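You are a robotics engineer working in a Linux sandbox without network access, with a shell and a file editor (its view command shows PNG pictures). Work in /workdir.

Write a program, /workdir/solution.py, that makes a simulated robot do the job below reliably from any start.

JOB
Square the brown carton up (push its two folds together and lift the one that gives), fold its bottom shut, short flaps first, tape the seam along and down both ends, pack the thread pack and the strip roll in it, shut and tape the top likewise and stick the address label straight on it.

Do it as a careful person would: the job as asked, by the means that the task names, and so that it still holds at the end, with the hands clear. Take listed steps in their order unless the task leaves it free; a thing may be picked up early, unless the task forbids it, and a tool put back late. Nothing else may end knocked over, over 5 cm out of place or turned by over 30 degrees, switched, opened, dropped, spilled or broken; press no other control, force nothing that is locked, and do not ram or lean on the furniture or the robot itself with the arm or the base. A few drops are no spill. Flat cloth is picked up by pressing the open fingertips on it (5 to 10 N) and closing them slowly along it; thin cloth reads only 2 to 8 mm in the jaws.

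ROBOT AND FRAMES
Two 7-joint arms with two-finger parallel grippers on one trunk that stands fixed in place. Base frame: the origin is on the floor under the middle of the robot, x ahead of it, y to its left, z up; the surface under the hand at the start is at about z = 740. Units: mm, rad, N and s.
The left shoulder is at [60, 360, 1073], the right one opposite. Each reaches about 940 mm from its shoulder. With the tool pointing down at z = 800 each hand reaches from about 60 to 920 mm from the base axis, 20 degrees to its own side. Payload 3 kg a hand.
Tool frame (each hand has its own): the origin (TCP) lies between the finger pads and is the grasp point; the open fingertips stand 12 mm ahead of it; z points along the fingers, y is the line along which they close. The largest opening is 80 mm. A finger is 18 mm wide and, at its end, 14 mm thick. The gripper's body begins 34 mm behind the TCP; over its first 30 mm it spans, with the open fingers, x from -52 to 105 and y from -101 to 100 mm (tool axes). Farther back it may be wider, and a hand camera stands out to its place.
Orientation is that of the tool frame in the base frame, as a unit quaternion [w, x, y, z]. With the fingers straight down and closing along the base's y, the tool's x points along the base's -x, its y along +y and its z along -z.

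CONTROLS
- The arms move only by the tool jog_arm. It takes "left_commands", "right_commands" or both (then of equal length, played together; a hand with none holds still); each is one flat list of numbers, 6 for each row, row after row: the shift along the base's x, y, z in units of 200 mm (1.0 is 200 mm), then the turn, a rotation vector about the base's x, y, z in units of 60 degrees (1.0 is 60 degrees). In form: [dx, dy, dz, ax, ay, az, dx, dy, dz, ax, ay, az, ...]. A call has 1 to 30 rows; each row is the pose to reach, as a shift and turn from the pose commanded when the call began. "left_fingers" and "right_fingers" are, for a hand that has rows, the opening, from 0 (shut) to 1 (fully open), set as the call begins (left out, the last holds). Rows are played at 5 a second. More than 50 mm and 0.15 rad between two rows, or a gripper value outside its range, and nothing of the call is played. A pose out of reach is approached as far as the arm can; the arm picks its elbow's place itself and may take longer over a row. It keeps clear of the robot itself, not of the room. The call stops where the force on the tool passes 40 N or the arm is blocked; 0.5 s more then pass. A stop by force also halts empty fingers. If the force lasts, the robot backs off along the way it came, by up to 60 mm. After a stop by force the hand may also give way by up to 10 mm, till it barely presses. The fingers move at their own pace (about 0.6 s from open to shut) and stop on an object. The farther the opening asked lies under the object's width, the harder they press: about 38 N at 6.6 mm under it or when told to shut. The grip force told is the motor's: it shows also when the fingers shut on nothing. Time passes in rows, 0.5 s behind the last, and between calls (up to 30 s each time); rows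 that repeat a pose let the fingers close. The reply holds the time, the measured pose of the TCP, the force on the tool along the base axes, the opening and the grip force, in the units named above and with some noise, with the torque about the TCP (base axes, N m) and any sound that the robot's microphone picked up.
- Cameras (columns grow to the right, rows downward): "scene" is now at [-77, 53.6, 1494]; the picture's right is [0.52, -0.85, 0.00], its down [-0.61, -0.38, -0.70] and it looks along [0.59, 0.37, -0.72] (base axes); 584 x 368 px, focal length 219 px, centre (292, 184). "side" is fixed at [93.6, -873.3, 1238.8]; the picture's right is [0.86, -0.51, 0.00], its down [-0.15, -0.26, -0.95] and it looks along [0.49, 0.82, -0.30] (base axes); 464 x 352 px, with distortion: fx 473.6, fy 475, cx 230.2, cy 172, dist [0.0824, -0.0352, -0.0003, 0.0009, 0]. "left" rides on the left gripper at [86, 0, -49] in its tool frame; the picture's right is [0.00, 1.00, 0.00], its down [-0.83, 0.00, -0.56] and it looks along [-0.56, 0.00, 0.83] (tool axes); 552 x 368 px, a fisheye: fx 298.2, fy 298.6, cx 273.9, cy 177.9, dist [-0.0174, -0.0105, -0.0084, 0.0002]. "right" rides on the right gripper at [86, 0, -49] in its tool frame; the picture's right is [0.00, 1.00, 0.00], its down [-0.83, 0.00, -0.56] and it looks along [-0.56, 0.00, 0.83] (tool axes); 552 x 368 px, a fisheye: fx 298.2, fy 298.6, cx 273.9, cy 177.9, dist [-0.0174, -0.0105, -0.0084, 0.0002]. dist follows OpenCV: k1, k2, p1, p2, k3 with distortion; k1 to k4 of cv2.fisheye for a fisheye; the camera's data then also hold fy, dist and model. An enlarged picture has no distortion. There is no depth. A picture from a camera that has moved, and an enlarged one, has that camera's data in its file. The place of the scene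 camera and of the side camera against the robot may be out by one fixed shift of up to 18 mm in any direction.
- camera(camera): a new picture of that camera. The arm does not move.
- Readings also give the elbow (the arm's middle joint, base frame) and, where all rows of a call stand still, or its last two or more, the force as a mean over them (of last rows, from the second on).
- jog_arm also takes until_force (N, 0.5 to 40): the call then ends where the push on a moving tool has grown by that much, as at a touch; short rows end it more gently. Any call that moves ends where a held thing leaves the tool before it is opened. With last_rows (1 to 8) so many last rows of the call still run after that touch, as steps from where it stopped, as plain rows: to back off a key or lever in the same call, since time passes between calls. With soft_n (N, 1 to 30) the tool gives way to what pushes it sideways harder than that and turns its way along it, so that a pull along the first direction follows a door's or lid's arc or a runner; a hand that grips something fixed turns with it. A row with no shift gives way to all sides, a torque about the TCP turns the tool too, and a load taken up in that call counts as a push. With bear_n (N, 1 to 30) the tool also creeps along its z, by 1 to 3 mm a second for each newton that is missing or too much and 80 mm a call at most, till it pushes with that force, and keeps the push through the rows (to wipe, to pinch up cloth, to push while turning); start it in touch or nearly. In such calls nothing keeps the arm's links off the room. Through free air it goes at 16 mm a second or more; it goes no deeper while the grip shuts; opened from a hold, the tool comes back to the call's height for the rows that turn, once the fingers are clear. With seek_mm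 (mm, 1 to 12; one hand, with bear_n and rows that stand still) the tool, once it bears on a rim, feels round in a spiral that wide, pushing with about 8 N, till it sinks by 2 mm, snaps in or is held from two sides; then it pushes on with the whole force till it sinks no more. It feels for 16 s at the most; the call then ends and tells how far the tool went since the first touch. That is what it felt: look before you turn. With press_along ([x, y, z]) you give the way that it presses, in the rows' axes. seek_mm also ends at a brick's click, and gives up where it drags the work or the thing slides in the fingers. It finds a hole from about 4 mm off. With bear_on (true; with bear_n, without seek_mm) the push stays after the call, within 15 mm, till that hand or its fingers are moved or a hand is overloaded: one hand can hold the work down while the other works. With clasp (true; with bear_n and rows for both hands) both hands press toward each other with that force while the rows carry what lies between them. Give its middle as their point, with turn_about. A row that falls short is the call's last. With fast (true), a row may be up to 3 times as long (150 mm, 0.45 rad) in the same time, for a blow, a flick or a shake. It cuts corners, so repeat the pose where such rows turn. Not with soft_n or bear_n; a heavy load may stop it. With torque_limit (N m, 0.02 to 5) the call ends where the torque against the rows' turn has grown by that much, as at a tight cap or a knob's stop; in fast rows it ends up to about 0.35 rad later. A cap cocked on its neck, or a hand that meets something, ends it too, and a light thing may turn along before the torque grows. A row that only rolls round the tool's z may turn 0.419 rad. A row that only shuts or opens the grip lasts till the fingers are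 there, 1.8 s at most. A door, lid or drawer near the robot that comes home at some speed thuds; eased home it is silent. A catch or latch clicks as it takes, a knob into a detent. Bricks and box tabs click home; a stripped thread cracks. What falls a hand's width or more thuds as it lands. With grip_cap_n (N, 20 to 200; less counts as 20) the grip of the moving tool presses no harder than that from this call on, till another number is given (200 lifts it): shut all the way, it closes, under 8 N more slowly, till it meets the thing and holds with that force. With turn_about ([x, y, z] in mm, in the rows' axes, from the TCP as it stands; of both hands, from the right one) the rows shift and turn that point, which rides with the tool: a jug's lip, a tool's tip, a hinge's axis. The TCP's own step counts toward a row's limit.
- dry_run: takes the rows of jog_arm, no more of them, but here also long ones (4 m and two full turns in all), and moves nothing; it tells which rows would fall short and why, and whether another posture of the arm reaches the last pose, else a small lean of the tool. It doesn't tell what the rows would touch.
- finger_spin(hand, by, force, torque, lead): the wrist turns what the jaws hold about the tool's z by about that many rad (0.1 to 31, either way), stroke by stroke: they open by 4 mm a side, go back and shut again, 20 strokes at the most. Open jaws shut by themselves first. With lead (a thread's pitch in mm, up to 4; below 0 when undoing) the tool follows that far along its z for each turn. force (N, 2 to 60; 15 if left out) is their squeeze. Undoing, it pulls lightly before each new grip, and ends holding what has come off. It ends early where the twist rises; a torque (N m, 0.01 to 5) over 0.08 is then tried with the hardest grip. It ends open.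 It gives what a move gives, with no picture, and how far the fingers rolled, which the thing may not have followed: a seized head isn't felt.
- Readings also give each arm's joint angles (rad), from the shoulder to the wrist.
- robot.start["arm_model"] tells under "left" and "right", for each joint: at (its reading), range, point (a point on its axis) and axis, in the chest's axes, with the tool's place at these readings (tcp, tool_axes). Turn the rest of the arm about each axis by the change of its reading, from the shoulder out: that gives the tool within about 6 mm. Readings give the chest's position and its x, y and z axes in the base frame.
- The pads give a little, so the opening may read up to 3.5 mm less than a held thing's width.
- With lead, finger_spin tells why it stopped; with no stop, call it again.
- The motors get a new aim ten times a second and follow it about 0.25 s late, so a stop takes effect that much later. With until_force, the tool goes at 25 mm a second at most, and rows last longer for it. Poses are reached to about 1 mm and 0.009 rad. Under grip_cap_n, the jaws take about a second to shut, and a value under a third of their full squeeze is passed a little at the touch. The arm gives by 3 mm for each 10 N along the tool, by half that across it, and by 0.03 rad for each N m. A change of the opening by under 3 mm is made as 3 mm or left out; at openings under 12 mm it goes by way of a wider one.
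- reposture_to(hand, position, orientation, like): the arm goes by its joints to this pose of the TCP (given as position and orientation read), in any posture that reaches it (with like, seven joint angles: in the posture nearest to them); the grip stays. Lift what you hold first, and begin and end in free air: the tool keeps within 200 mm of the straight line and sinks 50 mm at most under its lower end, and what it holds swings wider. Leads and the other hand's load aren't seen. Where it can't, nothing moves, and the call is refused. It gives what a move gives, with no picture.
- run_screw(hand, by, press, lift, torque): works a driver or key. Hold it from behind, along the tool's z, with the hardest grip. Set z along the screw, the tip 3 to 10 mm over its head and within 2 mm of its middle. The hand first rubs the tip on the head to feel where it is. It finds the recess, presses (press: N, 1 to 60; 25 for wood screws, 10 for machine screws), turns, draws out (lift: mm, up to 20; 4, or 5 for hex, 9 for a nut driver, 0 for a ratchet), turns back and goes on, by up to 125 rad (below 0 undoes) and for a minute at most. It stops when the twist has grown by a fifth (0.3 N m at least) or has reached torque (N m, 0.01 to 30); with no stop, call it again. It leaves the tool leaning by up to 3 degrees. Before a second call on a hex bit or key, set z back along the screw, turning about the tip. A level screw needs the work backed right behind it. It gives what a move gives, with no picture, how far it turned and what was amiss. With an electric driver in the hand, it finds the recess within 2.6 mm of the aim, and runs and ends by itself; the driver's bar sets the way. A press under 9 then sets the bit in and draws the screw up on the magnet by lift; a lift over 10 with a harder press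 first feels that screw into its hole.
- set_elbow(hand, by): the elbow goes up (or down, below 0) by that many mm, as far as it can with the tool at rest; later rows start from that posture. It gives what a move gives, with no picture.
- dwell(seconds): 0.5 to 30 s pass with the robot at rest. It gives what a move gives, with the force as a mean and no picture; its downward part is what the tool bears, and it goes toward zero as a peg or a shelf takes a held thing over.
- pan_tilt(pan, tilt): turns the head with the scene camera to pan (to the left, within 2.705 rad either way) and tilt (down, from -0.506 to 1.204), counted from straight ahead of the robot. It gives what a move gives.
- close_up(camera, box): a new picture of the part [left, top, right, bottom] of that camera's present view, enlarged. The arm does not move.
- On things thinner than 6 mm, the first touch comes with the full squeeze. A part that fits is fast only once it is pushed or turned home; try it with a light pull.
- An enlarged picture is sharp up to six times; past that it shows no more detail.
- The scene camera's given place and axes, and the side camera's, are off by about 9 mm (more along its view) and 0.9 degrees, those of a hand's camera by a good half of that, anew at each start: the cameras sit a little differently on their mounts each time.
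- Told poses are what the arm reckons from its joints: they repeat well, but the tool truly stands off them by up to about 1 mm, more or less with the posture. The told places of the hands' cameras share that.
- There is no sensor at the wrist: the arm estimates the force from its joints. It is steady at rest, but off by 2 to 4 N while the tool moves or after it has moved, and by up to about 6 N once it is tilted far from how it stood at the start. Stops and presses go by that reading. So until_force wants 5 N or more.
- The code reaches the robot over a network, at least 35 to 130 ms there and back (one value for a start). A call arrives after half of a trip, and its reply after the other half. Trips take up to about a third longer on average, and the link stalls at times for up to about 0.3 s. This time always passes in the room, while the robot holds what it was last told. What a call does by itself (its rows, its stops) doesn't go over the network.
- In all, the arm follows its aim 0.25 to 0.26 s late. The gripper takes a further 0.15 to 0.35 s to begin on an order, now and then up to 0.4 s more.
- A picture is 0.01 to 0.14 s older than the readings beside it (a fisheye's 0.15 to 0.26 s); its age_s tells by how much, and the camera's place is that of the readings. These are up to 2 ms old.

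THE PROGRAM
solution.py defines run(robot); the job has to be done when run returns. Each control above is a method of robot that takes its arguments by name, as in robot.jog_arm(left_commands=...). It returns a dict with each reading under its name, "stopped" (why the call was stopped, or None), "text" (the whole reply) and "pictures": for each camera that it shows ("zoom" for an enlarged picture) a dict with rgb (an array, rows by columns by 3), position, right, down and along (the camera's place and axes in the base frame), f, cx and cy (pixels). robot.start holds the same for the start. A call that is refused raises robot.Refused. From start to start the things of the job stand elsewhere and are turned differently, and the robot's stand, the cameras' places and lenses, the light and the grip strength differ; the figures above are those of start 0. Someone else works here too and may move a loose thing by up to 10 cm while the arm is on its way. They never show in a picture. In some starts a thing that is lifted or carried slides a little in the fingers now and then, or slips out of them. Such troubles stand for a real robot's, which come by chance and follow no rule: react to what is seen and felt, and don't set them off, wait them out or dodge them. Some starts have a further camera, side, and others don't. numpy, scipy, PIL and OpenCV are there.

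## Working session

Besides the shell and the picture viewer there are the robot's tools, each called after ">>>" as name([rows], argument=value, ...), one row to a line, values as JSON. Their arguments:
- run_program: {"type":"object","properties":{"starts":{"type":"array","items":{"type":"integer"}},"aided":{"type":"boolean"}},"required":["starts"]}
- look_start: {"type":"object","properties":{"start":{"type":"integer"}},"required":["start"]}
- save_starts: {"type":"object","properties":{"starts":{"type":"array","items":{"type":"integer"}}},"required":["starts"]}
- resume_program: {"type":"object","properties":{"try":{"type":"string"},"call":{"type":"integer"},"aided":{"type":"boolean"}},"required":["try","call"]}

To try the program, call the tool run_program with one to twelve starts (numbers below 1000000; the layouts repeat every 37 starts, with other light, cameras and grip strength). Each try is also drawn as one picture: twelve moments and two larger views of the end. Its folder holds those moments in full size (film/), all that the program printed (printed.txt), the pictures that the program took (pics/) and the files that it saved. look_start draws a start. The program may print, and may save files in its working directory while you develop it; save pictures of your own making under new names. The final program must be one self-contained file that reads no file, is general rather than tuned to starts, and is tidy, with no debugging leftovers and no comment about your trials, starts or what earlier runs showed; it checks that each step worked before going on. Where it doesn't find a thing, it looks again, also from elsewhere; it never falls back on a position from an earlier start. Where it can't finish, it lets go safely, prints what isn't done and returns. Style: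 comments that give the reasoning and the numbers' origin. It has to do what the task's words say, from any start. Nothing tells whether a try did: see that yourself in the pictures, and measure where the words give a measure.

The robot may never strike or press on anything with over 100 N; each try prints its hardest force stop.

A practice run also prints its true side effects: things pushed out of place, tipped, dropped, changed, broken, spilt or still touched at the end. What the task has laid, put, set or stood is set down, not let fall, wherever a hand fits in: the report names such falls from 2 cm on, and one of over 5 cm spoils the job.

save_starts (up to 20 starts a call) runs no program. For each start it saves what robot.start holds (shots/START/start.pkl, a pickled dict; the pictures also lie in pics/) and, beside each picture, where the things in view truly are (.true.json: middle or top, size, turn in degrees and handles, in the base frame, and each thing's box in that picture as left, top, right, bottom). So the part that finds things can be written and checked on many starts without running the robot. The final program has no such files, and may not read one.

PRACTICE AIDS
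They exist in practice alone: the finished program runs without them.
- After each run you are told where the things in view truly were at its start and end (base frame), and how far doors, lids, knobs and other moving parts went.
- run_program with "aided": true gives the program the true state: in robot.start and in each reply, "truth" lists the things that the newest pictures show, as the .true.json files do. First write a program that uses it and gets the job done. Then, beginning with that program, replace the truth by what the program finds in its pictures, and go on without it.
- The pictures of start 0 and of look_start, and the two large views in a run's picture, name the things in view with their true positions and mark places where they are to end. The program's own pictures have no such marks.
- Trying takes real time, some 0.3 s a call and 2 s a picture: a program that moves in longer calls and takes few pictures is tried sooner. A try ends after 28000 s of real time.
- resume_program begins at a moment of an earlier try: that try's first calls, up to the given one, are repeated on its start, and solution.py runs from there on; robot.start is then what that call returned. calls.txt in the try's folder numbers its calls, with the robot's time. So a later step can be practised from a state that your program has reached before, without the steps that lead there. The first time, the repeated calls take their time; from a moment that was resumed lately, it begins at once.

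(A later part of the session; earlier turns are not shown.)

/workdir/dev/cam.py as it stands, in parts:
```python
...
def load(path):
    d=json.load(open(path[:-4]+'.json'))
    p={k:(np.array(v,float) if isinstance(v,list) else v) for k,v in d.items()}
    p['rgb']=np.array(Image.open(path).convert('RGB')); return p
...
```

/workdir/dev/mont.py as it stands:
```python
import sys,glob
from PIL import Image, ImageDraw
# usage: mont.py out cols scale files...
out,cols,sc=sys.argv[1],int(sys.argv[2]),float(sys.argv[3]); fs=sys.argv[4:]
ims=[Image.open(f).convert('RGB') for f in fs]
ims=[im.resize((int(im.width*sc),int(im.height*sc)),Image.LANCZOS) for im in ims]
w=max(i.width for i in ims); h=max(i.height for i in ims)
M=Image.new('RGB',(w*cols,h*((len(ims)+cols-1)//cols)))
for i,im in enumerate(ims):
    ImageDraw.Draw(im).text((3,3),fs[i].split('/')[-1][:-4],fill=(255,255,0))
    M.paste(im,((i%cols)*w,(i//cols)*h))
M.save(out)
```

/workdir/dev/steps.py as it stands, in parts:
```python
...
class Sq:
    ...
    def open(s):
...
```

```bash
cd /workdir; for r in 028 032 035 036 043 045 046 050 051 055; do echo "=== $r"; cat runs/${r}_start5/solution.py; done; cat solution.py
```

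```text
=== 028
import sys,time; sys.path.insert(0,'/workdir/dev')
from steps import *
def run(robot):
    g=Rig(robot); p,R=g.cmd['right']
    def P(a,gap): return p+A(0,140*(cos(135)-cos(a)),140*(sin(a)-sin(135))+gap),R
    for hold in (0,30,60,120):
        for _ in range(hold//30): g.call('dwell',seconds=30)
        g.move(right=[P(a,np.interp(a,[90,100,115],[8,2,0])) for a in(130,120,110,100,90)],step=8,hold=1,log=False)
        g.move(right=(g.cmd['right'][0]+Z*15,None),log=False); T=tr(g)
        a0=T['brown carton right wall']['now']; c=T['brown carton']['centre']; print('hold',hold,'rest',a0)
        p[1]=c[1]+20.3
        g.move(right=P(a0,15),log=False); g.move(right=P(a0,-5),step=4,hold=1)
        g.move(right=[P(a,np.interp(a,[100,125],[-5,0])) for a in np.linspace(a0,134,12)],step=13,hold=1); T=tr(g)
        if T['brown carton right wall']['now']<120: break
=== 032
import sys,time; sys.path.insert(0,'/workdir/dev')
from steps import *
def run(robot):
    g=Rig(robot)
    try:
        g.move(right=((490,-230,1000),None),log=False)
        roll(g,(490,-102,813.5),(490,0,859),(0,25),-45,like=[0.18,0.3,0.01,2.6,1.97,1.18,-0.59])
        C=A(490,0,904.5)
        def F(y,z,beta):
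            o={}
            for h,sg in(('left',1),('right',-1)):
                R=rot(X,-sg*beta)@down(90*sg); o[h]=(C+A(0,sg*y,z)-R@A(0,0,12),R)
            return o
        go(g,[F(140,45,85)],lf=0,rf=0); tr(g); print('RESUME',g.n)
        for y,z in((100,45),(85,45),(70,40),(62,30),(60,20),(60,15)):
            go(g,[F(y,z,85)],step=5,hold=2); tr(g)
        g.pic('side'); g.pic('left')
        go(g,[F(65,30,85),F(120,50,85)],step=10,hold=2); tr(g)
        g.call('dwell',seconds=5); tr(g)
        go(g,[F(65,40,85),F(60,13,85)],step=8,hold=2); tr(g)
        g.call('dwell',seconds=30); tr(g)
        go(g,[F(65,30,85),F(120,50,85)],step=10,hold=2); tr(g)
    except Fail as e: print('FAIL',e)
=== 035
import sys,time; sys.path.insert(0,'/workdir/dev')
from steps import *
def run(robot):
    g=Rig(robot)
    try:
        C=A(490,-1,904.5)
        go(g,[pairV(C,80,10),pairV(C,80,-10),pairV(C,82,-26)],step=5,hold=2); tr(g)
        for y,z in((84,-30),(86,-33),(89,-35),(92,-36),(95,-36)):
            st=go(g,[pairV(C,y,z)],step=3,hold=2,until_force=14); tr(g)
            if st: break
        go(g,[pairV(C,82,-15),pairV(C,82,30)],step=10,hold=2); tr(g)
    except Fail as e: print('FAIL',e)
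=== 036
import sys,time; sys.path.insert(0,'/workdir/dev')
from steps import *
def run(robot):
    g=Rig(robot)
    try:
        C=A(490,-1,904.5)
        go(g,[pairV(C,82,90),pairV(C,200,130)],log=False)
        g.move(right=(A(561.7,-1,1030),down(90)),rf=30,log=False)
        g.move(right=(A(561.7,-1,955),down(90)),step=15,log=False)
        g.move(right=(None,None),rf=0,hold=4,log=False)
        g.move(right=[(A(490-a/3,-1,955.5)+rot(Z,a)@A(71.7,0,0),down(90+a)) for a in range(-10,-91,-10)],hold=1,log=False)
        g.move(right=(None,None),rf=30,hold=3,log=False); tr(g)
        C=A(520,-1,902)
        g.move(right=[(A(520,-73,1020),None),(A(520,-200,1050),None)],log=False)
        for h in('left','right'): repost(g,h,pairF(C,200,90,70)[h],[0.1,0.4,0,2.4,1.6,1.3,0.3])
        go(g,[pairF(C,110,60,70)],lf=40,rf=40,log=False)
        for a in(0,20,40,55,70,80,88,92):
            r=np.interp(a,[30,80],[58,42])
            st=go(g,[pairF(C,71.75-r*sin(a)+2*cos(a),r*cos(a)+2*sin(a)+9*sin(70)*np.interp(a,[10,40],[0,1]),70)],step=4,hold=2); tr(g)
            if st: break
        g.pic('side')
        go(g,[pairF(C,45,45,70),pairF(C,100,70,70),pairF(C,200,120,70)],step=15,log=False); tr(g)
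        repost(g,'left',(A(460,0,1030),down(0)),[-0.3,0,0,2.3,0,1,-0.3])
        g.move(left=(A(455,-1,980),down(0)),lf=60,log=False)
        for z in(950,935,925,918,914,911):
            g.move(left=(A(455,-1,z),down(0)),step=4,hold=2); tr(g)
        g.pic('side'); print('RESUME',g.n)
    except Fail as e: print('FAIL',e)
=== 043
import sys,time; sys.path.insert(0,'/workdir/dev')
from steps import *
def run(robot):
    g=Rig(robot)
    try:
        g.cmd['left']=(A(455,-1,911),down(0))
        getgun(g)
        repost(g,'right',gp((670,-200,960),-25),[0.45,1.0,-0.4,1.3,2,1.57,1.4])
        g.move(right=gp((670,-2,940),-35),log=False)
        g.move(right=gp((655,-2,822),-35),step=20,log=False); g.move(left=((455,-1,909),None),hold=1,log=False)
        print('RESUME',g.n)
        xf=625.5; y=-2
        for d in(-10,-5,-2,0,2,4):
            g.move(right=gp((xf+12-d,y,822),-35),step=3,hold=3); rol(g); print('      left',g.force('left'))
        z=822
        for d in(4,8,12):
            g.move(right=gp((xf+12-d,y,z),-35),step=3,hold=3); rol(g); print('      left',g.force('left'))
            z+=25
            g.move(right=gp((xf+12-d,y,z),-35),step=5,hold=3); rol(g); print('      left',g.force('left')); zat(g,'side',A(630,0,860),45); tr(g)
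        g.move(right=gp((xf+40,y,z+20),-35),step=5,hold=3); rol(g); zat(g,'side',A(630,0,860),45)
    except Fail as e: print('FAIL',e)
=== 045
import sys,time; sys.path.insert(0,'/workdir/dev')
from steps import *
def run(robot):
    g=Rig(robot)
    try:
        g.cmd['left']=(A(455,-1,909),down(0)); g.cmd['right']=gp((655,-2,822),-35)
        t=Tape(g,524,-2,903.75); W=112
        g.move(right=gp((655,-2,850),-38),step=10)
        for i in range(6):
            r=t.go((W,-52,-38,-90,6),step=3)[0]; t.cx+=r
            if abs(r)<1: break
        t.cx+=.5*t.go((W,-28,-38,-90,6))[0]
        t.go((W,-3,-38,-90,6))
        t.go((W+2,10,-36),(W-2,19,-28),(97,18,-15),step=3); zat(g,'side',A(620,0,890),40)
        t.go((96,12,-15,0,7),(80,12,-15,0,7),step=3); zat(g,'side',A(620,0,890),40)
        g.move(left=[((455,-1,935),None)],step=5)
        g.move(left=[((455,0,1000),None),((455,230,1030),None)],log=False); tr(g)
        for u,psi,f in((55,5,10),(10,12,10),(-40,12,10),(-70,25,9),(-90,42,6)):
            r=t.go((u,12,psi,0,f),step=6)[1]
            if psi<20: t.L+=.6*r; t.cx-=.6*r*sin(38)
        tr(g)
        g.move(left=[((600,200,1000),None),((600,-1,980),None),((600,-1,930),None)],log=False)
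        g.move(left=((600,-1,908),None),step=4,hold=1); tr(g)
        print('RESUME',g.n,t.cx,t.L)
        t.go((-101,12,45,0,6),step=3); zat(g,'side',A(410,0,880),40)
        t.go((-116,12,52),(-122,4,60),(-120,-5,62),step=3); zat(g,'side',A(410,0,880),40)
        for i in range(3):
            r=t.go((-W,-6,62,90,6),step=3)[0]; t.cx+=r
            if abs(r)<1: break
        t.cx+=.5*t.go((-W,-28,58,90,6))[0]
        t.cx+=.5*t.go((-W,-52,51,90,5.5))[0]; tr(g); zat(g,'side',A(410,0,880),40)
        print('RESUME',g.n,t.cx,t.L)
        for psi in(46,42,38,34,30):
            t.go((-W,-52,psi,90,3))
            if 'snap' in g.r['text']: break
        zat(g,'side',A(410,0,880),40)
        t.go((-W-25,-52,psi)); zat(g,'side',A(410,0,880),40); zat(g,'scene',A(410,0,880),30); tr(g)
    except Fail as e: print('FAIL',e)
=== 046
import sys,time; sys.path.insert(0,'/workdir/dev')
from steps import *
def run(robot):
    g=Rig(robot)
    try:
        g.move(left=[((600,-1,940),None),((600,0,1000),None),((560,260,1050),None)],log=False)
        g.move(right=[gp((380,-2,960),42),gp((500,-50,980),12),gp((670,-200,960),-25)],log=False)
        G=A(614.4,-444,770); yaw=35
        repost(g,'right',(G+Z*300,down(yaw)),[-0.5,0.2,0.4,2.0,-0.2,0.9,-0.6])
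        g.move(right=(G+Z*20,None),log=False)
        g.move(right=(G-Z*3,None),step=4,until_force=6)
        g.move(right=(None,None),rf=50,hold=3)
        g.move(right=[(G+Z*60,None),(A(520,-330,1000),down(0))],log=False); tr(g,'side',['red tape gun'])
        print('RESUME',g.n)
        roll(g,(525,-3,856),(500,30,843.5),(0,0),-90,top=905,like=[0.14,0.44,-0.03,2.5,2.0,1.5,-1.4],op=50,half=73.5); g.pic('side')
        roll(g,(500,30,843.5),(500,30,787.75),(-26,15),-90,top=905,op=50,half=73.5); g.pic('side')
        print('RESUME',g.n)
    except Fail as e: print('FAIL',e)
=== 050
import sys,time; sys.path.insert(0,'/workdir/dev')
from steps import *
def near(h,pose,q0):
    q=np.array(q0,float)
    for _ in range(8): q=kin.ik(h,q,*pose,it=10)
    return q
def run(robot):
    g=Rig(robot)
    try:
        C=A(499.5,30.5,833.75)
        go(g,[side(C,(70,20),80),side(C,(60,110),60),side(C,spread_tip(0)+A(-4,25),45)],lf=40,rf=40,log=False)
        go(g,[side(C,spread_tip(0)+A(-4,0),45)],step=5,hold=1,log=False)
        must(go(g,[side(C,spread_tip(b),45) for b in (0,10,20,30,45,60,75,90,100)],step=5,hold=1)); tr(g)
        go(g,[side(C,spread_tip(b),45) for b in(90,75,60,45)]+[side(C,(120,120),45)],step=12,log=False); tr(g)
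        g.move(right=(A(480,-250,1000),down(0)),left=(A(520,260,1000),down(0)),log=False); print(g.r['left_joint angles'],g.r['right_joint angles'])
        for name,yaw1,at,off in(('thread pack',0,(25,12),15),('strip roll',-179.9,(-42,-8),0)):
            t=tr(g)[name]; yaw=(t['yaw']+90)%180-90 if off else -90
            P=A(*t['centre'][:2],789)-rot(Z,yaw)@X*off
            g.move(left=(P+Z*200,down(yaw)),lf=80,log=False)
            for dz in(150,100,60,30):
                g.move(left=(P+Z*dz,down(yaw)),lf=80,log=False); g.pic('left'); t=g.truth()[name]; P=A(*t['centre'][:2],789)-rot(Z,yaw)@X*off
            must(g.move(left=[(P+Z*30,None),(P,None)],step=15,log=False))
            g.move(left=(None,None),lf=0,grip_cap_n=20,hold=6,log=False)
            must(g.move(left=(P+Z*185,None),step=25,log=False))
            Q=A(C[0]+at[0],C[1]+at[1],806); d=0 if off else 12
            must(g.move(left=(Q+A(d,0,170),down(yaw1)),step=25,log=False))
            must(g.move(left=(Q+A(d,0,48),None),step=15,log=False))
            must(g.move(left=[(Q+Z*44,None),(Q,None)],step=4,hold=1)); tr(g,names=[name])
            g.move(left=(None,None),lf=g.r['left_opening']+10,hold=3,log=False)
            g.move(left=[(Q+Z*44,None),(Q+A(d,0,50),None),(Q+A(d,0,170),None)],step=15,log=False); tr(g,names=[name])
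        print('RESUME',g.n)
        K=C-Z*1.5
        g.move(left=ends(K,130,130)['left'],right=(A(400,-200,1000),down(-90)),log=False); print(g.r['left_joint angles'],g.r['right_joint angles'])
        go(g,[ends(K,130,130),ends(K,130,40)],lf=80,rf=80); print(g.r['left_joint angles'],g.r['right_joint angles'])
        must(go(g,[ends(K,*v) for v in ((95,38),(82,33),(82,-13))],step=5,hold=1)); tr(g)
        go(g,[ends(K,82,30),ends(K,100,90)],step=12,log=False); tr(g)
        g.move(right=(C+A(-50,-250,170),down(-90)),log=False)
        g.move(left=[(C+A(0,40,110),None),(C+A(0,40,50),None)],log=False)
        g.move(left=(C+A(0,40,8),None),step=5,hold=1); tr(g)
        like=[0.1,0.4,0,2.4,1.6,1.3,0.3]
        repost(g,'right',side(C,(130,90),70)['right'],like)
        g.move(right=[side(C,(100,-8),70)['right'],side(C,fold_tip(-80)-A(0,8),70)['right']],rf=50,step=15,log=False)
        must(g.move(right=[side(C,fold_tip(a),70)['right'] for a in (-80,-70,-55,-40,-20,0,20,40,55,70,80)],step=6,hold=1)); tr(g)
        g.move(left=[(C+A(0,40,60),None),(C+A(0,250,150),None)],step=20,log=False)
        for dz in(0,3,6):
            must(g.move(right=side(C,fold_tip(90,r=42)-A(0,dz),70)['right'],step=3,hold=1)); tr(g)
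        print('RESUME',g.n)
        repost(g,'left',side(C,(130,90),70)['left'],like)
        g.move(left=[side(C,(100,-8),70)['left'],side(C,fold_tip(-80)-A(0,8),70)['left']],lf=50,step=15,log=False)
        for aa in((-80,-70,-55,-40,-20,0),(20,40,55,70,80)):
            must(g.move(left=[side(C,fold_tip(a),70)['left'] for a in aa],step=6,hold=1)); tr(g)
        go(g,[side(C,fold_tip(90,r=42)-A(0,6),70)],step=3,hold=2); tr(g)
        print('RESUME',g.n)
        for i in range(2):
            go(g,[side(C,fold_tip(a),70) for a in(80,70,55,40,20,0)],step=10,log=False); tr(g)
            go(g,[side(C,fold_tip(a),70) for a in(20,40,55,70,80)]+[side(C,fold_tip(90,r=42)-A(0,6),70)],step=6,log=False)
            g.call('dwell',seconds=30)
        go(g,[side(C,fold_tip(a),70) for a in(80,70,55,40,20,0)],step=10,log=False); tr(g)
    except Fail as e: print('FAIL',e)
=== 051
import sys,time; sys.path.insert(0,'/workdir/dev')
from steps import *
def run(robot):
    g=Rig(robot)
    try:
        cx,cy,zt=491.5,28,835.5; C=A(cx,cy,833.75)
        go(g,[pairF(C,200,120,70)],step=15,log=False)
        g.move(right=(A(480,-250,1000),down(0)),left=(A(cx-60,cy+100,1000),down(0)),lf=80,log=False)
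        g.move(left=[(A(cx-67,cy,960),None),(A(cx-67,cy,zt+65),None)],log=False)
        g.move(left=(A(cx-67,cy,zt+5),None),step=4,hold=1); tr(g)
        G,yaw=getgun(g); print(G,yaw)
        repost(g,'right',gp((670,-200,960),-25),[0.45,1.0,-0.4,1.3,2,1.57,1.4])
        g.move(right=gp((cx+140,cy,zt+40),-35),log=False)
        t=Tape(g,cx+4,cy,zt); W=112
        g.move(right=gp((cx+131,cy,zt-52),-38),step=10)
        for i in range(6):
            r=t.go((W,-52,-38,-90,6),step=3)[0]; t.cx+=r
            if abs(r)<1: break
        t.cx+=.5*t.go((W,-28,-38,-90,6))[0]
        t.go((W,-3,-38,-90,6))
        t.go((W+2,10,-36),(W-2,19,-28),(97,18,-15),step=3)
        t.go((96,12,-15,0,7),(80,12,-15,0,7),step=3); zat(g,'side',A(cx+90,cy,zt),40)
        g.move(left=[((cx-67,cy,zt+32),None)],step=5)
        g.move(left=[((cx-67,cy,zt+100),None),((cx-67,230,zt+130),None)],log=False); tr(g)
        for u,psi,f in((55,5,10),(10,12,10),(-40,12,10),(-70,25,9),(-90,42,6)):
            r=t.go((u,12,psi,0,f),step=6)[1]
            if psi<20: t.L+=.6*r; t.cx-=.6*r*sin(38)
        tr(g)
        g.move(left=[((cx+78,200,zt+100),None),((cx+78,cy,zt+80),None),((cx+78,cy,zt+26),None)],log=False)
        g.move(left=((cx+78,cy,zt+4.5),None),step=4,hold=1); tr(g)
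        print('RESUME',g.n,t.cx,t.L)
        t.go((-101,12,45,0,6),step=3)
        t.go((-116,12,52),(-124,4,60),(-122,-5,62),step=3); zat(g,'side',A(cx-110,cy,zt-20),40)
        t.cx-=2
        for i in range(3):
            r=t.go((-W,-6,62,90,6),step=3)[0]; t.cx+=r
            if abs(r)<1: break
        t.cx+=.5*t.go((-W,-26,56,90,6))[0]
        t.cx+=.5*t.go((-W,-52,49,90,5.5))[0]; tr(g); zat(g,'side',A(cx-110,cy,zt-20),40)
        for psi in(46,42,38,34,30):
            t.go((-W,-52,psi,90,3))
            if 'snap' in g.r['text']: break
        t.go((-W-25,-52,psi)); tr(g)
        g.move(left=[((cx+78,cy,zt+40),None),((cx+78,cy,zt+100),None),((560,260,1050),None)],log=False)
        g.move(right=[gp((cx-140,cy,960),42),gp((500,-50,980),12),gp((670,-200,960),-25)],log=False)
        repost(g,'right',(G+Z*300,down(yaw)),[-0.5,0.2,0.4,2.0,-0.2,0.9,-0.6])
        g.move(right=(G+Z*20,None),log=False)
        g.move(right=(G-Z*3,None),step=4,until_force=6)
        g.move(right=(None,None),rf=50,hold=3)
        g.move(right=[(G+Z*60,None),(A(520,-330,1000),down(0))],log=False)
        zat(g,'side',C,45); zat(g,'scene',C,40)
        print('RESUME',g.n)
        zat(g,'side',A(800,250,800),30)
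        g.move(left=campose((680,330,900),(800,250,810),A(-80,-120,0)*-1*-1)); zat(g,'left',A(800,250,810),130)
    except Fail as e: print('FAIL',e)
=== 055
import sys,time; sys.path.insert(0,'/workdir/dev')
from steps import *
def run(robot):
    g=Rig(robot)
    try:
        g.move(right=(A(400,-330,1050),None),log=False)
        todo=[('thread pack',A(480,430,789)),('strip roll',A(460,330,789))]
        while todo:
            name,Q=todo[0]
            g.pic('scene'); T=g.truth(); g.pic('left'); t={**T,**g.truth()}[name]; yaw=(t['yaw']+90)%180-90 if name[0]=='t' else -90
            P=A(*t['centre'][:2],789)
            for dz in(200,100,40):
                g.move(left=(P+Z*dz,down(yaw)),lf=80,log=False); g.pic('left'); t=g.truth()[name]; P=A(*t['centre'][:2],789)
            g.move(left=[(P+Z*30,None),(P,None)],step=15,log=False)
            g.move(left=(None,None),lf=0,grip_cap_n=20,hold=6,log=False)
            if g.r['left_opening']<30:
                print('missed',P); g.move(left=(P+Z*200,None),lf=80,log=False); continue
            todo.pop(0)
            g.move(left=[(P+Z*80,None),(Q+Z*80,down(0)),(Q+Z,None)],step=25,log=False)
            g.move(left=(None,None),lf=80,hold=3,log=False); g.move(left=(Q+Z*200,None),log=False,grip_cap_n=200)
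        hd=-8; d=rot(Z,hd)@X; L=A(835,250,815); R=lab(hd,38,20); up=R[:,1]; z=R[:,2]
        P=L-48*d
        repost(g,'left',(P-70*d+Z*110,R),[-0.06,0.64,0.33,1.9,-2.04,0.69,0.45])
        print('RESUME',g.n)
        must(g.move(left=(P-50*d+Z*3,R),lf=36,step=20,log=False))
        must(g.move(left=[(P+Z*3,R),(P+Z*22,R)],step=6,hold=1)); zat(g,'side',L-20*d,24)
        g.move(left=(None,None),lf=0,hold=5); zat(g,'side',L-20*d,24); tr(g,'left',['address label'])
        g.move(left=[(P-dd*d+Z*dz,R) for dd,dz in((10,40),(25,70),(40,110),(60,200))],step=10,hold=1); tr(g,'left',['address label'])
        zt=903.75; E=A(525+57,-3+30,zt); R=lab(0,38,20)
        g.move(left=[(E+A(-75,100,130),R),(E+A(-75,0,110),R)],hold=2); zat(g,'side',E+A(-50,0,30),40); tr(g,'left',['address label'])
        for x,z in((-76,85),(-87,68),(-96,48),(-103,27)):
            must(g.move(left=(E+A(x,0,z),R),step=5,hold=1,log=False)); zat(g,'side',E+A(-50,0,30),40); tr(g,'left',['address label'])
        g.move(right=[(E+A(40,-150,100),down(90)),(E+A(-15,0,60),down(180)),(E+A(-15,0,25),None)],rf=0,log=False)
        must(g.move(right=(E+A(-15,0,8),None),step=3,hold=2)); zat(g,'side',E+A(-50,0,30),40)
        g.move(left=(E+A(-102,0,29),R),lf=14,hold=3); zat(g,'side',E+A(-50,0,30),40)
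        for x,z in((-115,32),(-140,40)):
            must(g.move(left=(E+A(x,0,z),R),step=3,hold=1)); zat(g,'side',E+A(-50,0,30),40); tr(g,'left',['address label'])
        g.move(left=(E+A(-200,200,150),R),log=False)
        for x in(-57,-97):
            g.move(right=[(g.cmd['right'][0]+Z*25,None),(E+A(x,0,33),None)],step=10,log=False)
            must(g.move(right=(E+A(x,0,8),None),step=3,hold=2))
        g.move(right=(E+A(0,-100,150),None),log=False); zat(g,'side',E+A(-50,0,30),40); tr(g,'scene',['address label'])
    except Fail as e: print('FAIL',e)
import sys,time,pickle; sys.path.insert(0,'/workdir/dev')
from steps import *
def run(robot):
    g=Rig(robot); D=[]; T={}
    def keep(tag,p):
        T.update(g.truth()); D.append((tag,p,{h:g.pose(h) for h in('left','right')}))
    RL=(A(400,380,1080),down(0)); RR=(A(400,-380,1080),down(0))
    g.call('pan_tilt',pan=0,tilt=.85); g.move(left=RL,right=RR,log=False)
    p=g.pic('scene'); keep('scene',p)
    for y0,y1 in((-560,560),(-120,540),(-540,120)):
        uv=project(p,A([[x,y,740] for x in(380,900) for y in(y0,y1)])); keep('zoom',g.zoom('scene',[*np.maximum(uv.min(0),0),*np.minimum(uv.max(0),(583,367))]))
    try:
        for n,h,dz in(('red tape gun','right',200),('thread pack','left',170),('strip roll','left',170),('address label','left',130)):
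            P=A(T[n]['centre']); g.move(**{h:(P+A(-70,0,dz),down(0))},log=False); keep(n,g.pic(h))
        g.move(left=RL,right=RR,log=False)
    except Exception as e: print(e)
    pickle.dump((D,T),open('data.pkl','wb'))
```

```bash
cd /workdir; python3 dev/layouts.py; ls runs | tail -12; ls runs/056_start6/pics; ls shots/0 shots/0/pics
```

```text
4 ['thread pack', 'brown carton inside', 'strip roll', 'address label', 'brown carton back wall', 'brown carton back top flap', 'brown carton back bottom flap', 'brown carton right bottom flap', 'brown carton front top flap', 'brown carton left wall', 'brown carton left top flap', 'brown carton front bottom flap', 'red tape gun', 'brown carton left bottom flap']
7 ['thread pack', 'brown carton inside', 'strip roll', 'address label', 'brown carton back top flap', 'brown carton back wall', 'brown carton front top flap', 'brown carton right top flap', 'brown carton left top flap', 'brown carton right wall', 'brown carton left wall', 'brown carton back bottom flap', 'brown carton right bottom flap', 'brown carton front bottom flap', 'brown carton left bottom flap', 'red tape gun']
9 ['thread pack', 'brown carton inside', 'strip roll', 'address label', 'carton leaflet', 'brown carton left bottom flap', 'brown carton back top flap', 'brown carton front bottom flap', 'brown carton front top flap', 'brown carton left top flap', 'red tape gun', 'brown carton left wall', 'brown carton back wall', 'brown carton back bottom flap']
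12 ['thread pack', 'brown carton inside', 'strip roll', 'address label', 'brown carton right bottom flap', 'brown carton back bottom flap', 'brown carton left bottom flap', 'brown carton back wall', 'brown carton front bottom flap', 'brown carton left wall', 'brown carton back top flap']
13 ['thread pack', 'brown carton inside', 'strip roll', 'address label', 'brown carton back bottom flap', 'brown carton back wall', 'brown carton right bottom flap', 'brown carton right wall', 'brown carton front bottom flap', 'brown carton left bottom flap', 'brown carton left wall', 'brown carton back top flap', 'brown carton right top flap', 'brown carton front top flap', 'brown carton left top flap', 'red tape gun']
16 ['thread pack', 'brown carton inside', 'strip roll', 'address label', 'brown carton back wall', 'brown carton back bottom flap', 'brown carton right bottom flap', 'brown carton back top flap', 'brown carton front bottom flap', 'brown carton left wall', 'brown carton left bottom flap', 'brown carton front top flap', 'brown carton left top flap', 'red tape gun', 'carton leaflet']
17 ['thread pack', 'brown carton inside', 'strip roll', 'address label', 'brown carton back top flap', 'brown carton right top flap', 'brown carton back wall', 'brown carton front top flap', 'brown carton left top flap', 'brown carton right wall', 'brown carton left wall', 'red tape gun', 'brown carton back bottom flap', 'brown carton right bottom flap', 'brown carton left bottom flap', 'brown carton front bottom flap']
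20 ['thread pack', 'brown carton inside', 'strip roll', 'address label', 'brown carton left top flap', 'brown carton front top flap', 'brown carton left wall', 'brown carton back top flap', 'brown carton right top flap', 'brown carton back wall', 'brown carton left bottom flap', 'brown carton front bottom flap', 'red tape gun', 'brown carton right wall', 'brown carton back bottom flap', 'label feeder']
25 ['thread pack', 'brown carton inside', 'strip roll', 'address label', 'brown carton back wall', 'brown carton back top flap', 'brown carton front top flap', 'brown carton left wall', 'brown carton left top flap', 'brown carton right wall', 'brown carton right top flap', 'brown carton back bottom flap', 'brown carton front bottom flap', 'brown carton left bottom flap', 'brown carton right bottom flap', 'carton leaflet']
26 ['thread pack', 'brown carton inside', 'strip roll', 'address label', 'brown carton back top flap', 'brown carton back wall', 'brown carton right top flap', 'brown carton right wall', 'brown carton front top flap', 'brown carton back bottom flap', 'brown carton left top flap', 'brown carton right bottom flap', 'brown carton left wall', 'brown carton front bottom flap', 'brown carton left bottom flap', 'label feeder']
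31 ['thread pack', 'brown carton inside', 'strip roll', 'address label', 'brown carton right wall', 'brown carton back wall', 'brown carton right top flap', 'brown carton right bottom flap', 'brown carton back top flap', 'brown carton back bottom flap', 'brown carton front top flap', 'brown carton front bottom flap', 'brown carton left wall', 'brown carton left top flap', 'brown carton left bottom flap']
054_start5
055_start5
056_start13
056_start15
056_start18
056_start2
056_start20
056_start21
056_start25
056_start29
056_start32
056_start6
000_left.json
000_left.png
000_right.json
000_right.png
000_scene.json
000_scene.png
000_side.json
000_side.png
003_scene.json
003_scene.png
004_zoom.json
004_zoom.png
005_zoom.json
005_zoom.png
006_zoom.json
006_zoom.png
008_right.json
008_right.png
010_left.json
010_left.png
013_left.json
013_left.png
015_left.json
015_left.png
shots/0:
pics
start.pkl

shots/0/pics:
000_left.json
000_left.png
000_left.true.json
000_right.json
000_right.png
000_right.true.json
000_scene.json
000_scene.png
000_scene.true.json
000_side.json
000_side.png
000_side.true.json
```

View /workdir/dev/m.png

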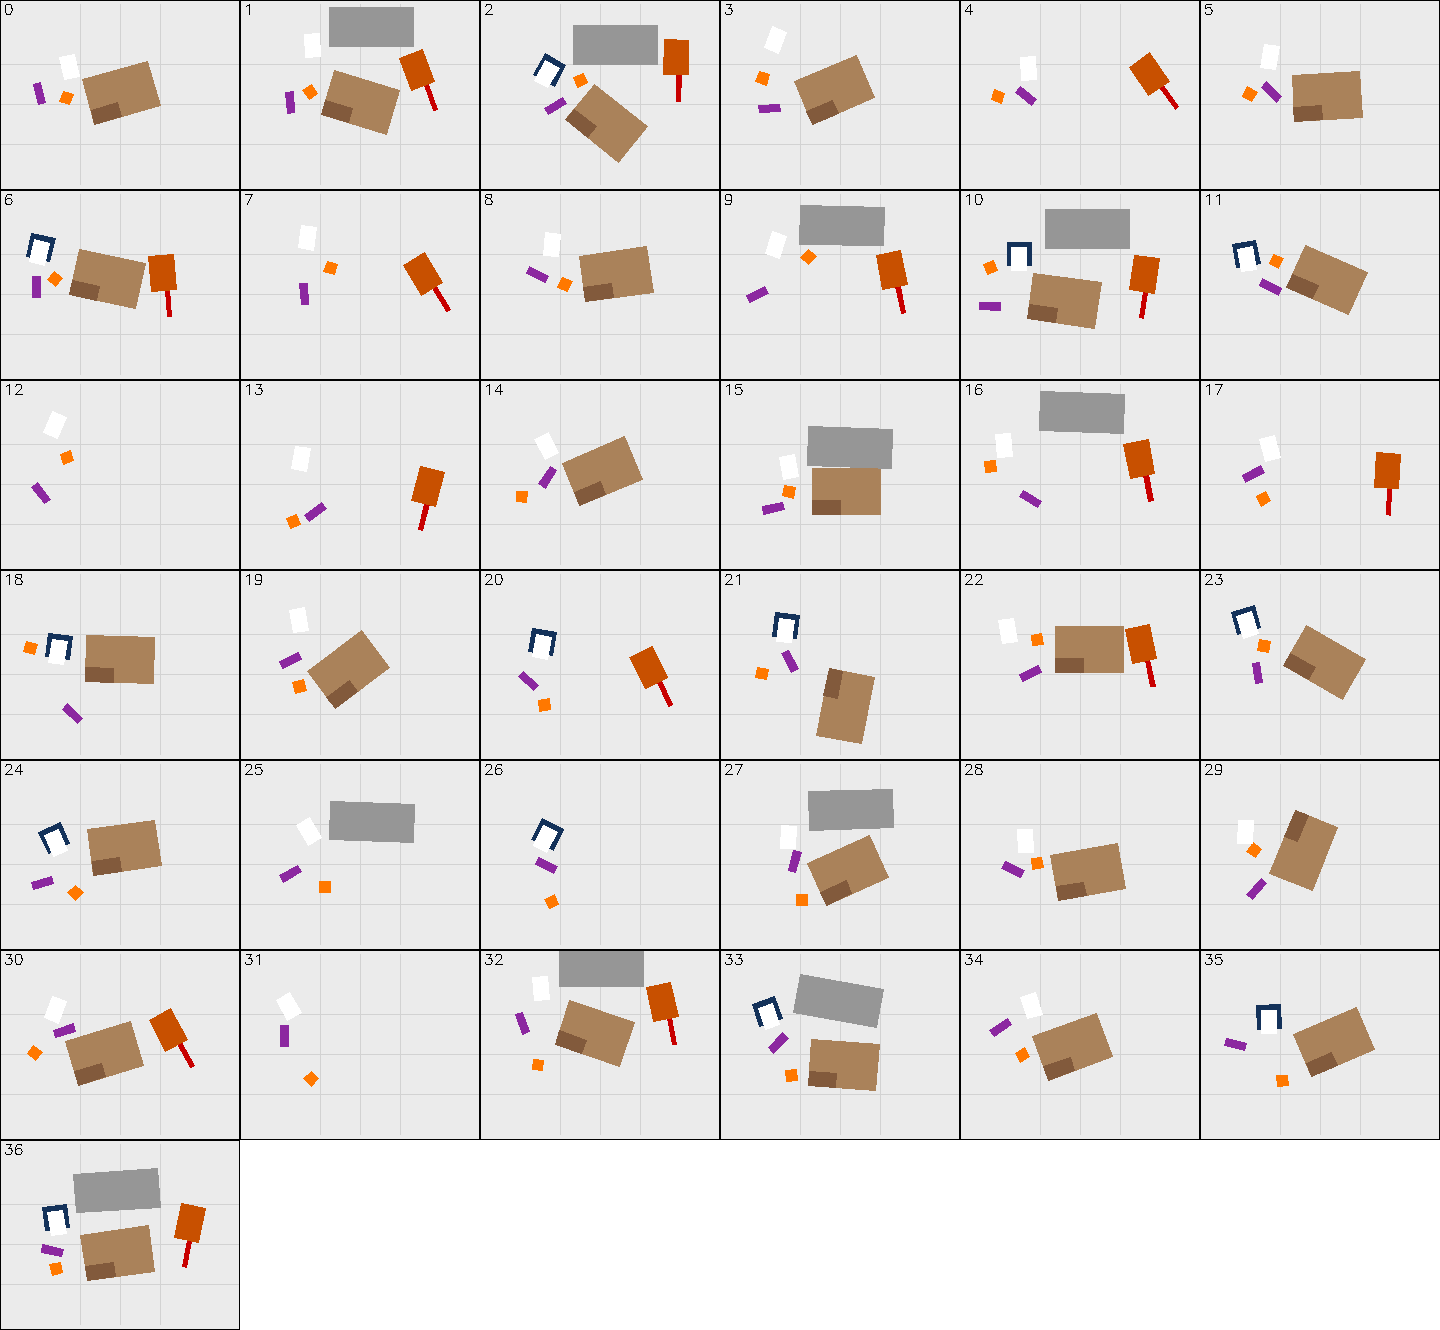

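```bash
cd /workdir; python3 dev/mont.py dev/m2.png 3 1 runs/056_start*/pics/003_scene.png; python3 - <<'E'
import pickle
D,T=pickle.load(open('runs/056_start6/data.pkl','rb'))
for t,p,h in D: print(t,p['rgb'].shape,{k:v for k,v in p.items() if k!='rgb'})
for n,t in T.items(): print(t)
E
```

```text
scene (368, 584, 3) {'position': array([-6.5500e+01,  1.0000e-01,  1.4888e+03]), 'right': array([-5.e-04, -1.e+00,  1.e-04]), 'down': array([-7.515e-01,  3.000e-04, -6.598e-01]), 'along': array([ 6.598e-01, -4.000e-04, -7.515e-01]), 'f': 278.1, 'cx': 292.0, 'cy': 184.0, 'age_s': 0.032}
zoom (368, 584, 3) {'position': array([-6.5800e+01, -2.0000e-01,  1.4888e+03]), 'right': array([-5.e-04, -1.e+00, -1.e-04]), 'down': array([-7.513e-01,  4.000e-04, -6.599e-01]), 'along': array([ 6.599e-01, -3.000e-04, -7.513e-01]), 'f': 447.4, 'cx': 292.8, 'cy': 186.4, 'age_s': 0.036}
zoom (368, 584, 3) {'position': array([-6.5400e+01, -1.0000e-01,  1.4888e+03]), 'right': array([-5.e-04, -1.e+00,  0.e+00]), 'down': array([-7.515e-01,  3.000e-04, -6.597e-01]), 'along': array([ 6.597e-01, -3.000e-04, -7.515e-01]), 'f': 758.8, 'cx': 480.3, 'cy': 188.1, 'age_s': 0.023}
zoom (368, 584, 3) {'position': array([ -65.5,    0. , 1488.8]), 'right': array([-4.e-04, -1.e+00,  0.e+00]), 'down': array([-7.514e-01,  3.000e-04, -6.598e-01]), 'along': array([ 6.598e-01, -3.000e-04, -7.514e-01]), 'f': 755.3, 'cx': 108.7, 'cy': 188.1, 'age_s': 0.026}
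red tape gun (368, 552, 3) {'position': array([ 482.1, -218.6, 1017.7]), 'right': array([-4.e-04,  1.e+00, -3.e-04]), 'down': array([8.275e-01, 5.000e-04, 5.613e-01]), 'along': array([ 0.5613, -0.    , -0.8275]), 'f': 298.2, 'cx': 273.9, 'cy': 177.9, 'fy': 298.6, 'dist': array([-0.0174, -0.0105, -0.0084,  0.0002]), 'model': 'fisheye', 'age_s': 0.246}
thread pack (368, 552, 3) {'position': array([479.8, 417.9, 985.5]), 'right': array([ 3.e-04,  1.e+00, -4.e-04]), 'down': array([ 8.289e-01, -1.000e-04,  5.595e-01]), 'along': array([ 5.595e-01, -6.000e-04, -8.289e-01]), 'f': 298.2, 'cx': 273.9, 'cy': 177.9, 'fy': 298.6, 'dist': array([-0.0174, -0.0105, -0.0084,  0.0002]), 'model': 'fisheye', 'age_s': 0.175}
strip roll (368, 552, 3) {'position': array([519.3, 325.3, 985.4]), 'right': array([6.0e-04, 1.0e+00, 1.7e-03]), 'down': array([ 0.8276, -0.0015,  0.5613]), 'along': array([ 0.5613,  0.0012, -0.8276]), 'f': 298.2, 'cx': 273.9, 'cy': 177.9, 'fy': 298.6, 'dist': array([-0.0174, -0.0105, -0.0084,  0.0002]), 'model': 'fisheye', 'age_s': 0.183}
address label (368, 552, 3) {'position': array([652.6, 402.9, 995.2]), 'right': array([ 8.e-04,  1.e+00, -6.e-04]), 'down': array([ 8.287e-01, -4.000e-04,  5.598e-01]), 'along': array([ 0.5598, -0.001 , -0.8287]), 'f': 298.2, 'cx': 273.9, 'cy': 177.9, 'fy': 298.6, 'dist': array([-0.0174, -0.0105, -0.0084,  0.0002]), 'model': 'fisheye', 'age_s': 0.178}
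{'name': 'brown carton', 'centre': [690.0, 131.0, 742.0], 'size': [200.0, 91.0, 4.0], 'yaw': -102.0, 'tilt': 0, 'foot_top_z': [740.0, 743.0]}
{'name': 'thread pack', 'centre': [636.0, 417.0, 765.0], 'size': [105.0, 38.0, 50.0], 'yaw': -1.0, 'tilt': 0, 'foot_top_z': [740.0, 790.0]}
{'name': 'brown carton inside', 'top': [651.0, 139.0, 813.0], 'size': [188.0, 128.0], 'yaw': -102.0}
{'name': 'strip roll', 'centre': [675.0, 326.0, 765.0], 'size': [54.0, 54.0, 51.0], 'yaw': 137.0, 'tilt': 0, 'foot_top_z': [740.0, 791.0]}
{'name': 'address label', 'centre': [808.0, 402.0, 815.0], 'size': [76.0, 114.0, 0.0], 'yaw': -103.0, 'tilt': 0, 'foot_top_z': [814.0, 816.0]}
{'name': 'red tape gun', 'centre': [638.0, -219.0, 769.0], 'size': [307.0, 125.0, 58.0], 'yaw': 5.0, 'tilt': 0, 'foot_top_z': [740.0, 798.0], 'handles': [[547.0, -244.0, 769.0]]}
{'name': 'orange border strip', 'centre': [660.0, -593.0, 751.0], 'size': [50.0, 151.0, 23.0], 'yaw': -89.0, 'tilt': 0, 'foot_top_z': [740.0, 763.0]}
{'name': 'brown carton left bottom flap', 'centre': [620.0, 176.0, 748.0], 'handles': [[589.0, 160.0, 749.0]], 'moves': 'turns', 'axis': [-0.21, -0.98, 0.03], 'pivot': [655.0, 169.0, 748.0], 'now': 0.0, 'shut_open': [90.0, 0.0]}
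{'name': 'brown carton right bottom flap', 'centre': [579.0, -20.0, 744.0], 'handles': [[557.0, 8.0, 743.0]], 'moves': 'turns', 'axis': [0.21, 0.98, -0.03], 'pivot': [614.0, -27.0, 744.0], 'now': -0.0, 'shut_open': [90.0, 0.0]}
{'name': 'brown carton right wall', 'centre': [655.0, -36.0, 744.0], 'moves': 'turns', 'axis': [-0.98, 0.21, 0.0], 'pivot': [669.0, 33.0, 743.0], 'now': 2.0, 'shut_open': [90.0, 0.0]}
{'name': 'brown carton back bottom flap', 'centre': [581.0, 11.0, 751.0], 'handles': [[548.0, -15.0, 751.0]], 'moves': 'turns', 'axis': [-0.21, -0.98, 0.0], 'pivot': [616.0, 3.0, 751.0], 'now': 0.0, 'shut_open': [90.0, 0.0]}
{'name': 'brown carton back wall', 'centre': [661.0, -6.0, 751.0], 'moves': 'turns', 'axis': [-0.98, 0.21, 0.0], 'pivot': [640.0, -104.0, 749.0], 'now': 178.0, 'shut_open': [90.0, 0.0]}
{'name': 'brown carton right top flap', 'centre': [730.0, -52.0, 744.0], 'handles': [[757.0, -57.0, 744.0]], 'moves': 'turns', 'axis': [-0.21, -0.98, 0.03], 'pivot': [695.0, -44.0, 744.0], 'now': -0.0, 'shut_open': [90.0, 0.0]}
{'name': 'brown carton back top flap', 'centre': [740.0, -23.0, 751.0], 'handles': [[767.0, -29.0, 751.0]], 'moves': 'turns', 'axis': [0.21, 0.98, 0.0], 'pivot': [706.0, -16.0, 751.0], 'now': 0.0, 'shut_open': [90.0, 0.0]}
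{'name': 'brown carton front bottom flap', 'centre': [610.0, 147.0, 742.0], 'handles': [[590.0, 185.0, 742.0]], 'moves': 'turns', 'axis': [0.21, 0.98, 0.0], 'pivot': [645.0, 140.0, 742.0], 'now': 0.0, 'shut_open': [90.0, 0.0]}
{'name': 'black corner square', 'centre': [802.0, -510.0, 751.0], 'size': [50.0, 50.0, 23.0], 'yaw': -93.0, 'tilt': 0, 'foot_top_z': [740.0, 763.0]}
{'name': 'label feeder', 'centre': [833.0, 396.0, 777.0], 'size': [120.0, 118.0, 75.0], 'yaw': -103.0, 'tilt': 0, 'foot_top_z': [740.0, 815.0]}
{'name': 'brown carton left wall', 'centre': [696.0, 160.0, 748.0], 'moves': 'turns', 'axis': [-0.98, 0.21, 0.0], 'pivot': [682.0, 92.0, 749.0], 'now': 2.0, 'shut_open': [90.0, 0.0]}
{'name': 'brown carton left top flap', 'centre': [772.0, 144.0, 748.0], 'handles': [[799.0, 138.0, 748.0]], 'moves': 'turns', 'axis': [0.21, 0.98, -0.03], 'pivot': [737.0, 151.0, 748.0], 'now': 0.0, 'shut_open': [90.0, 0.0]}
```

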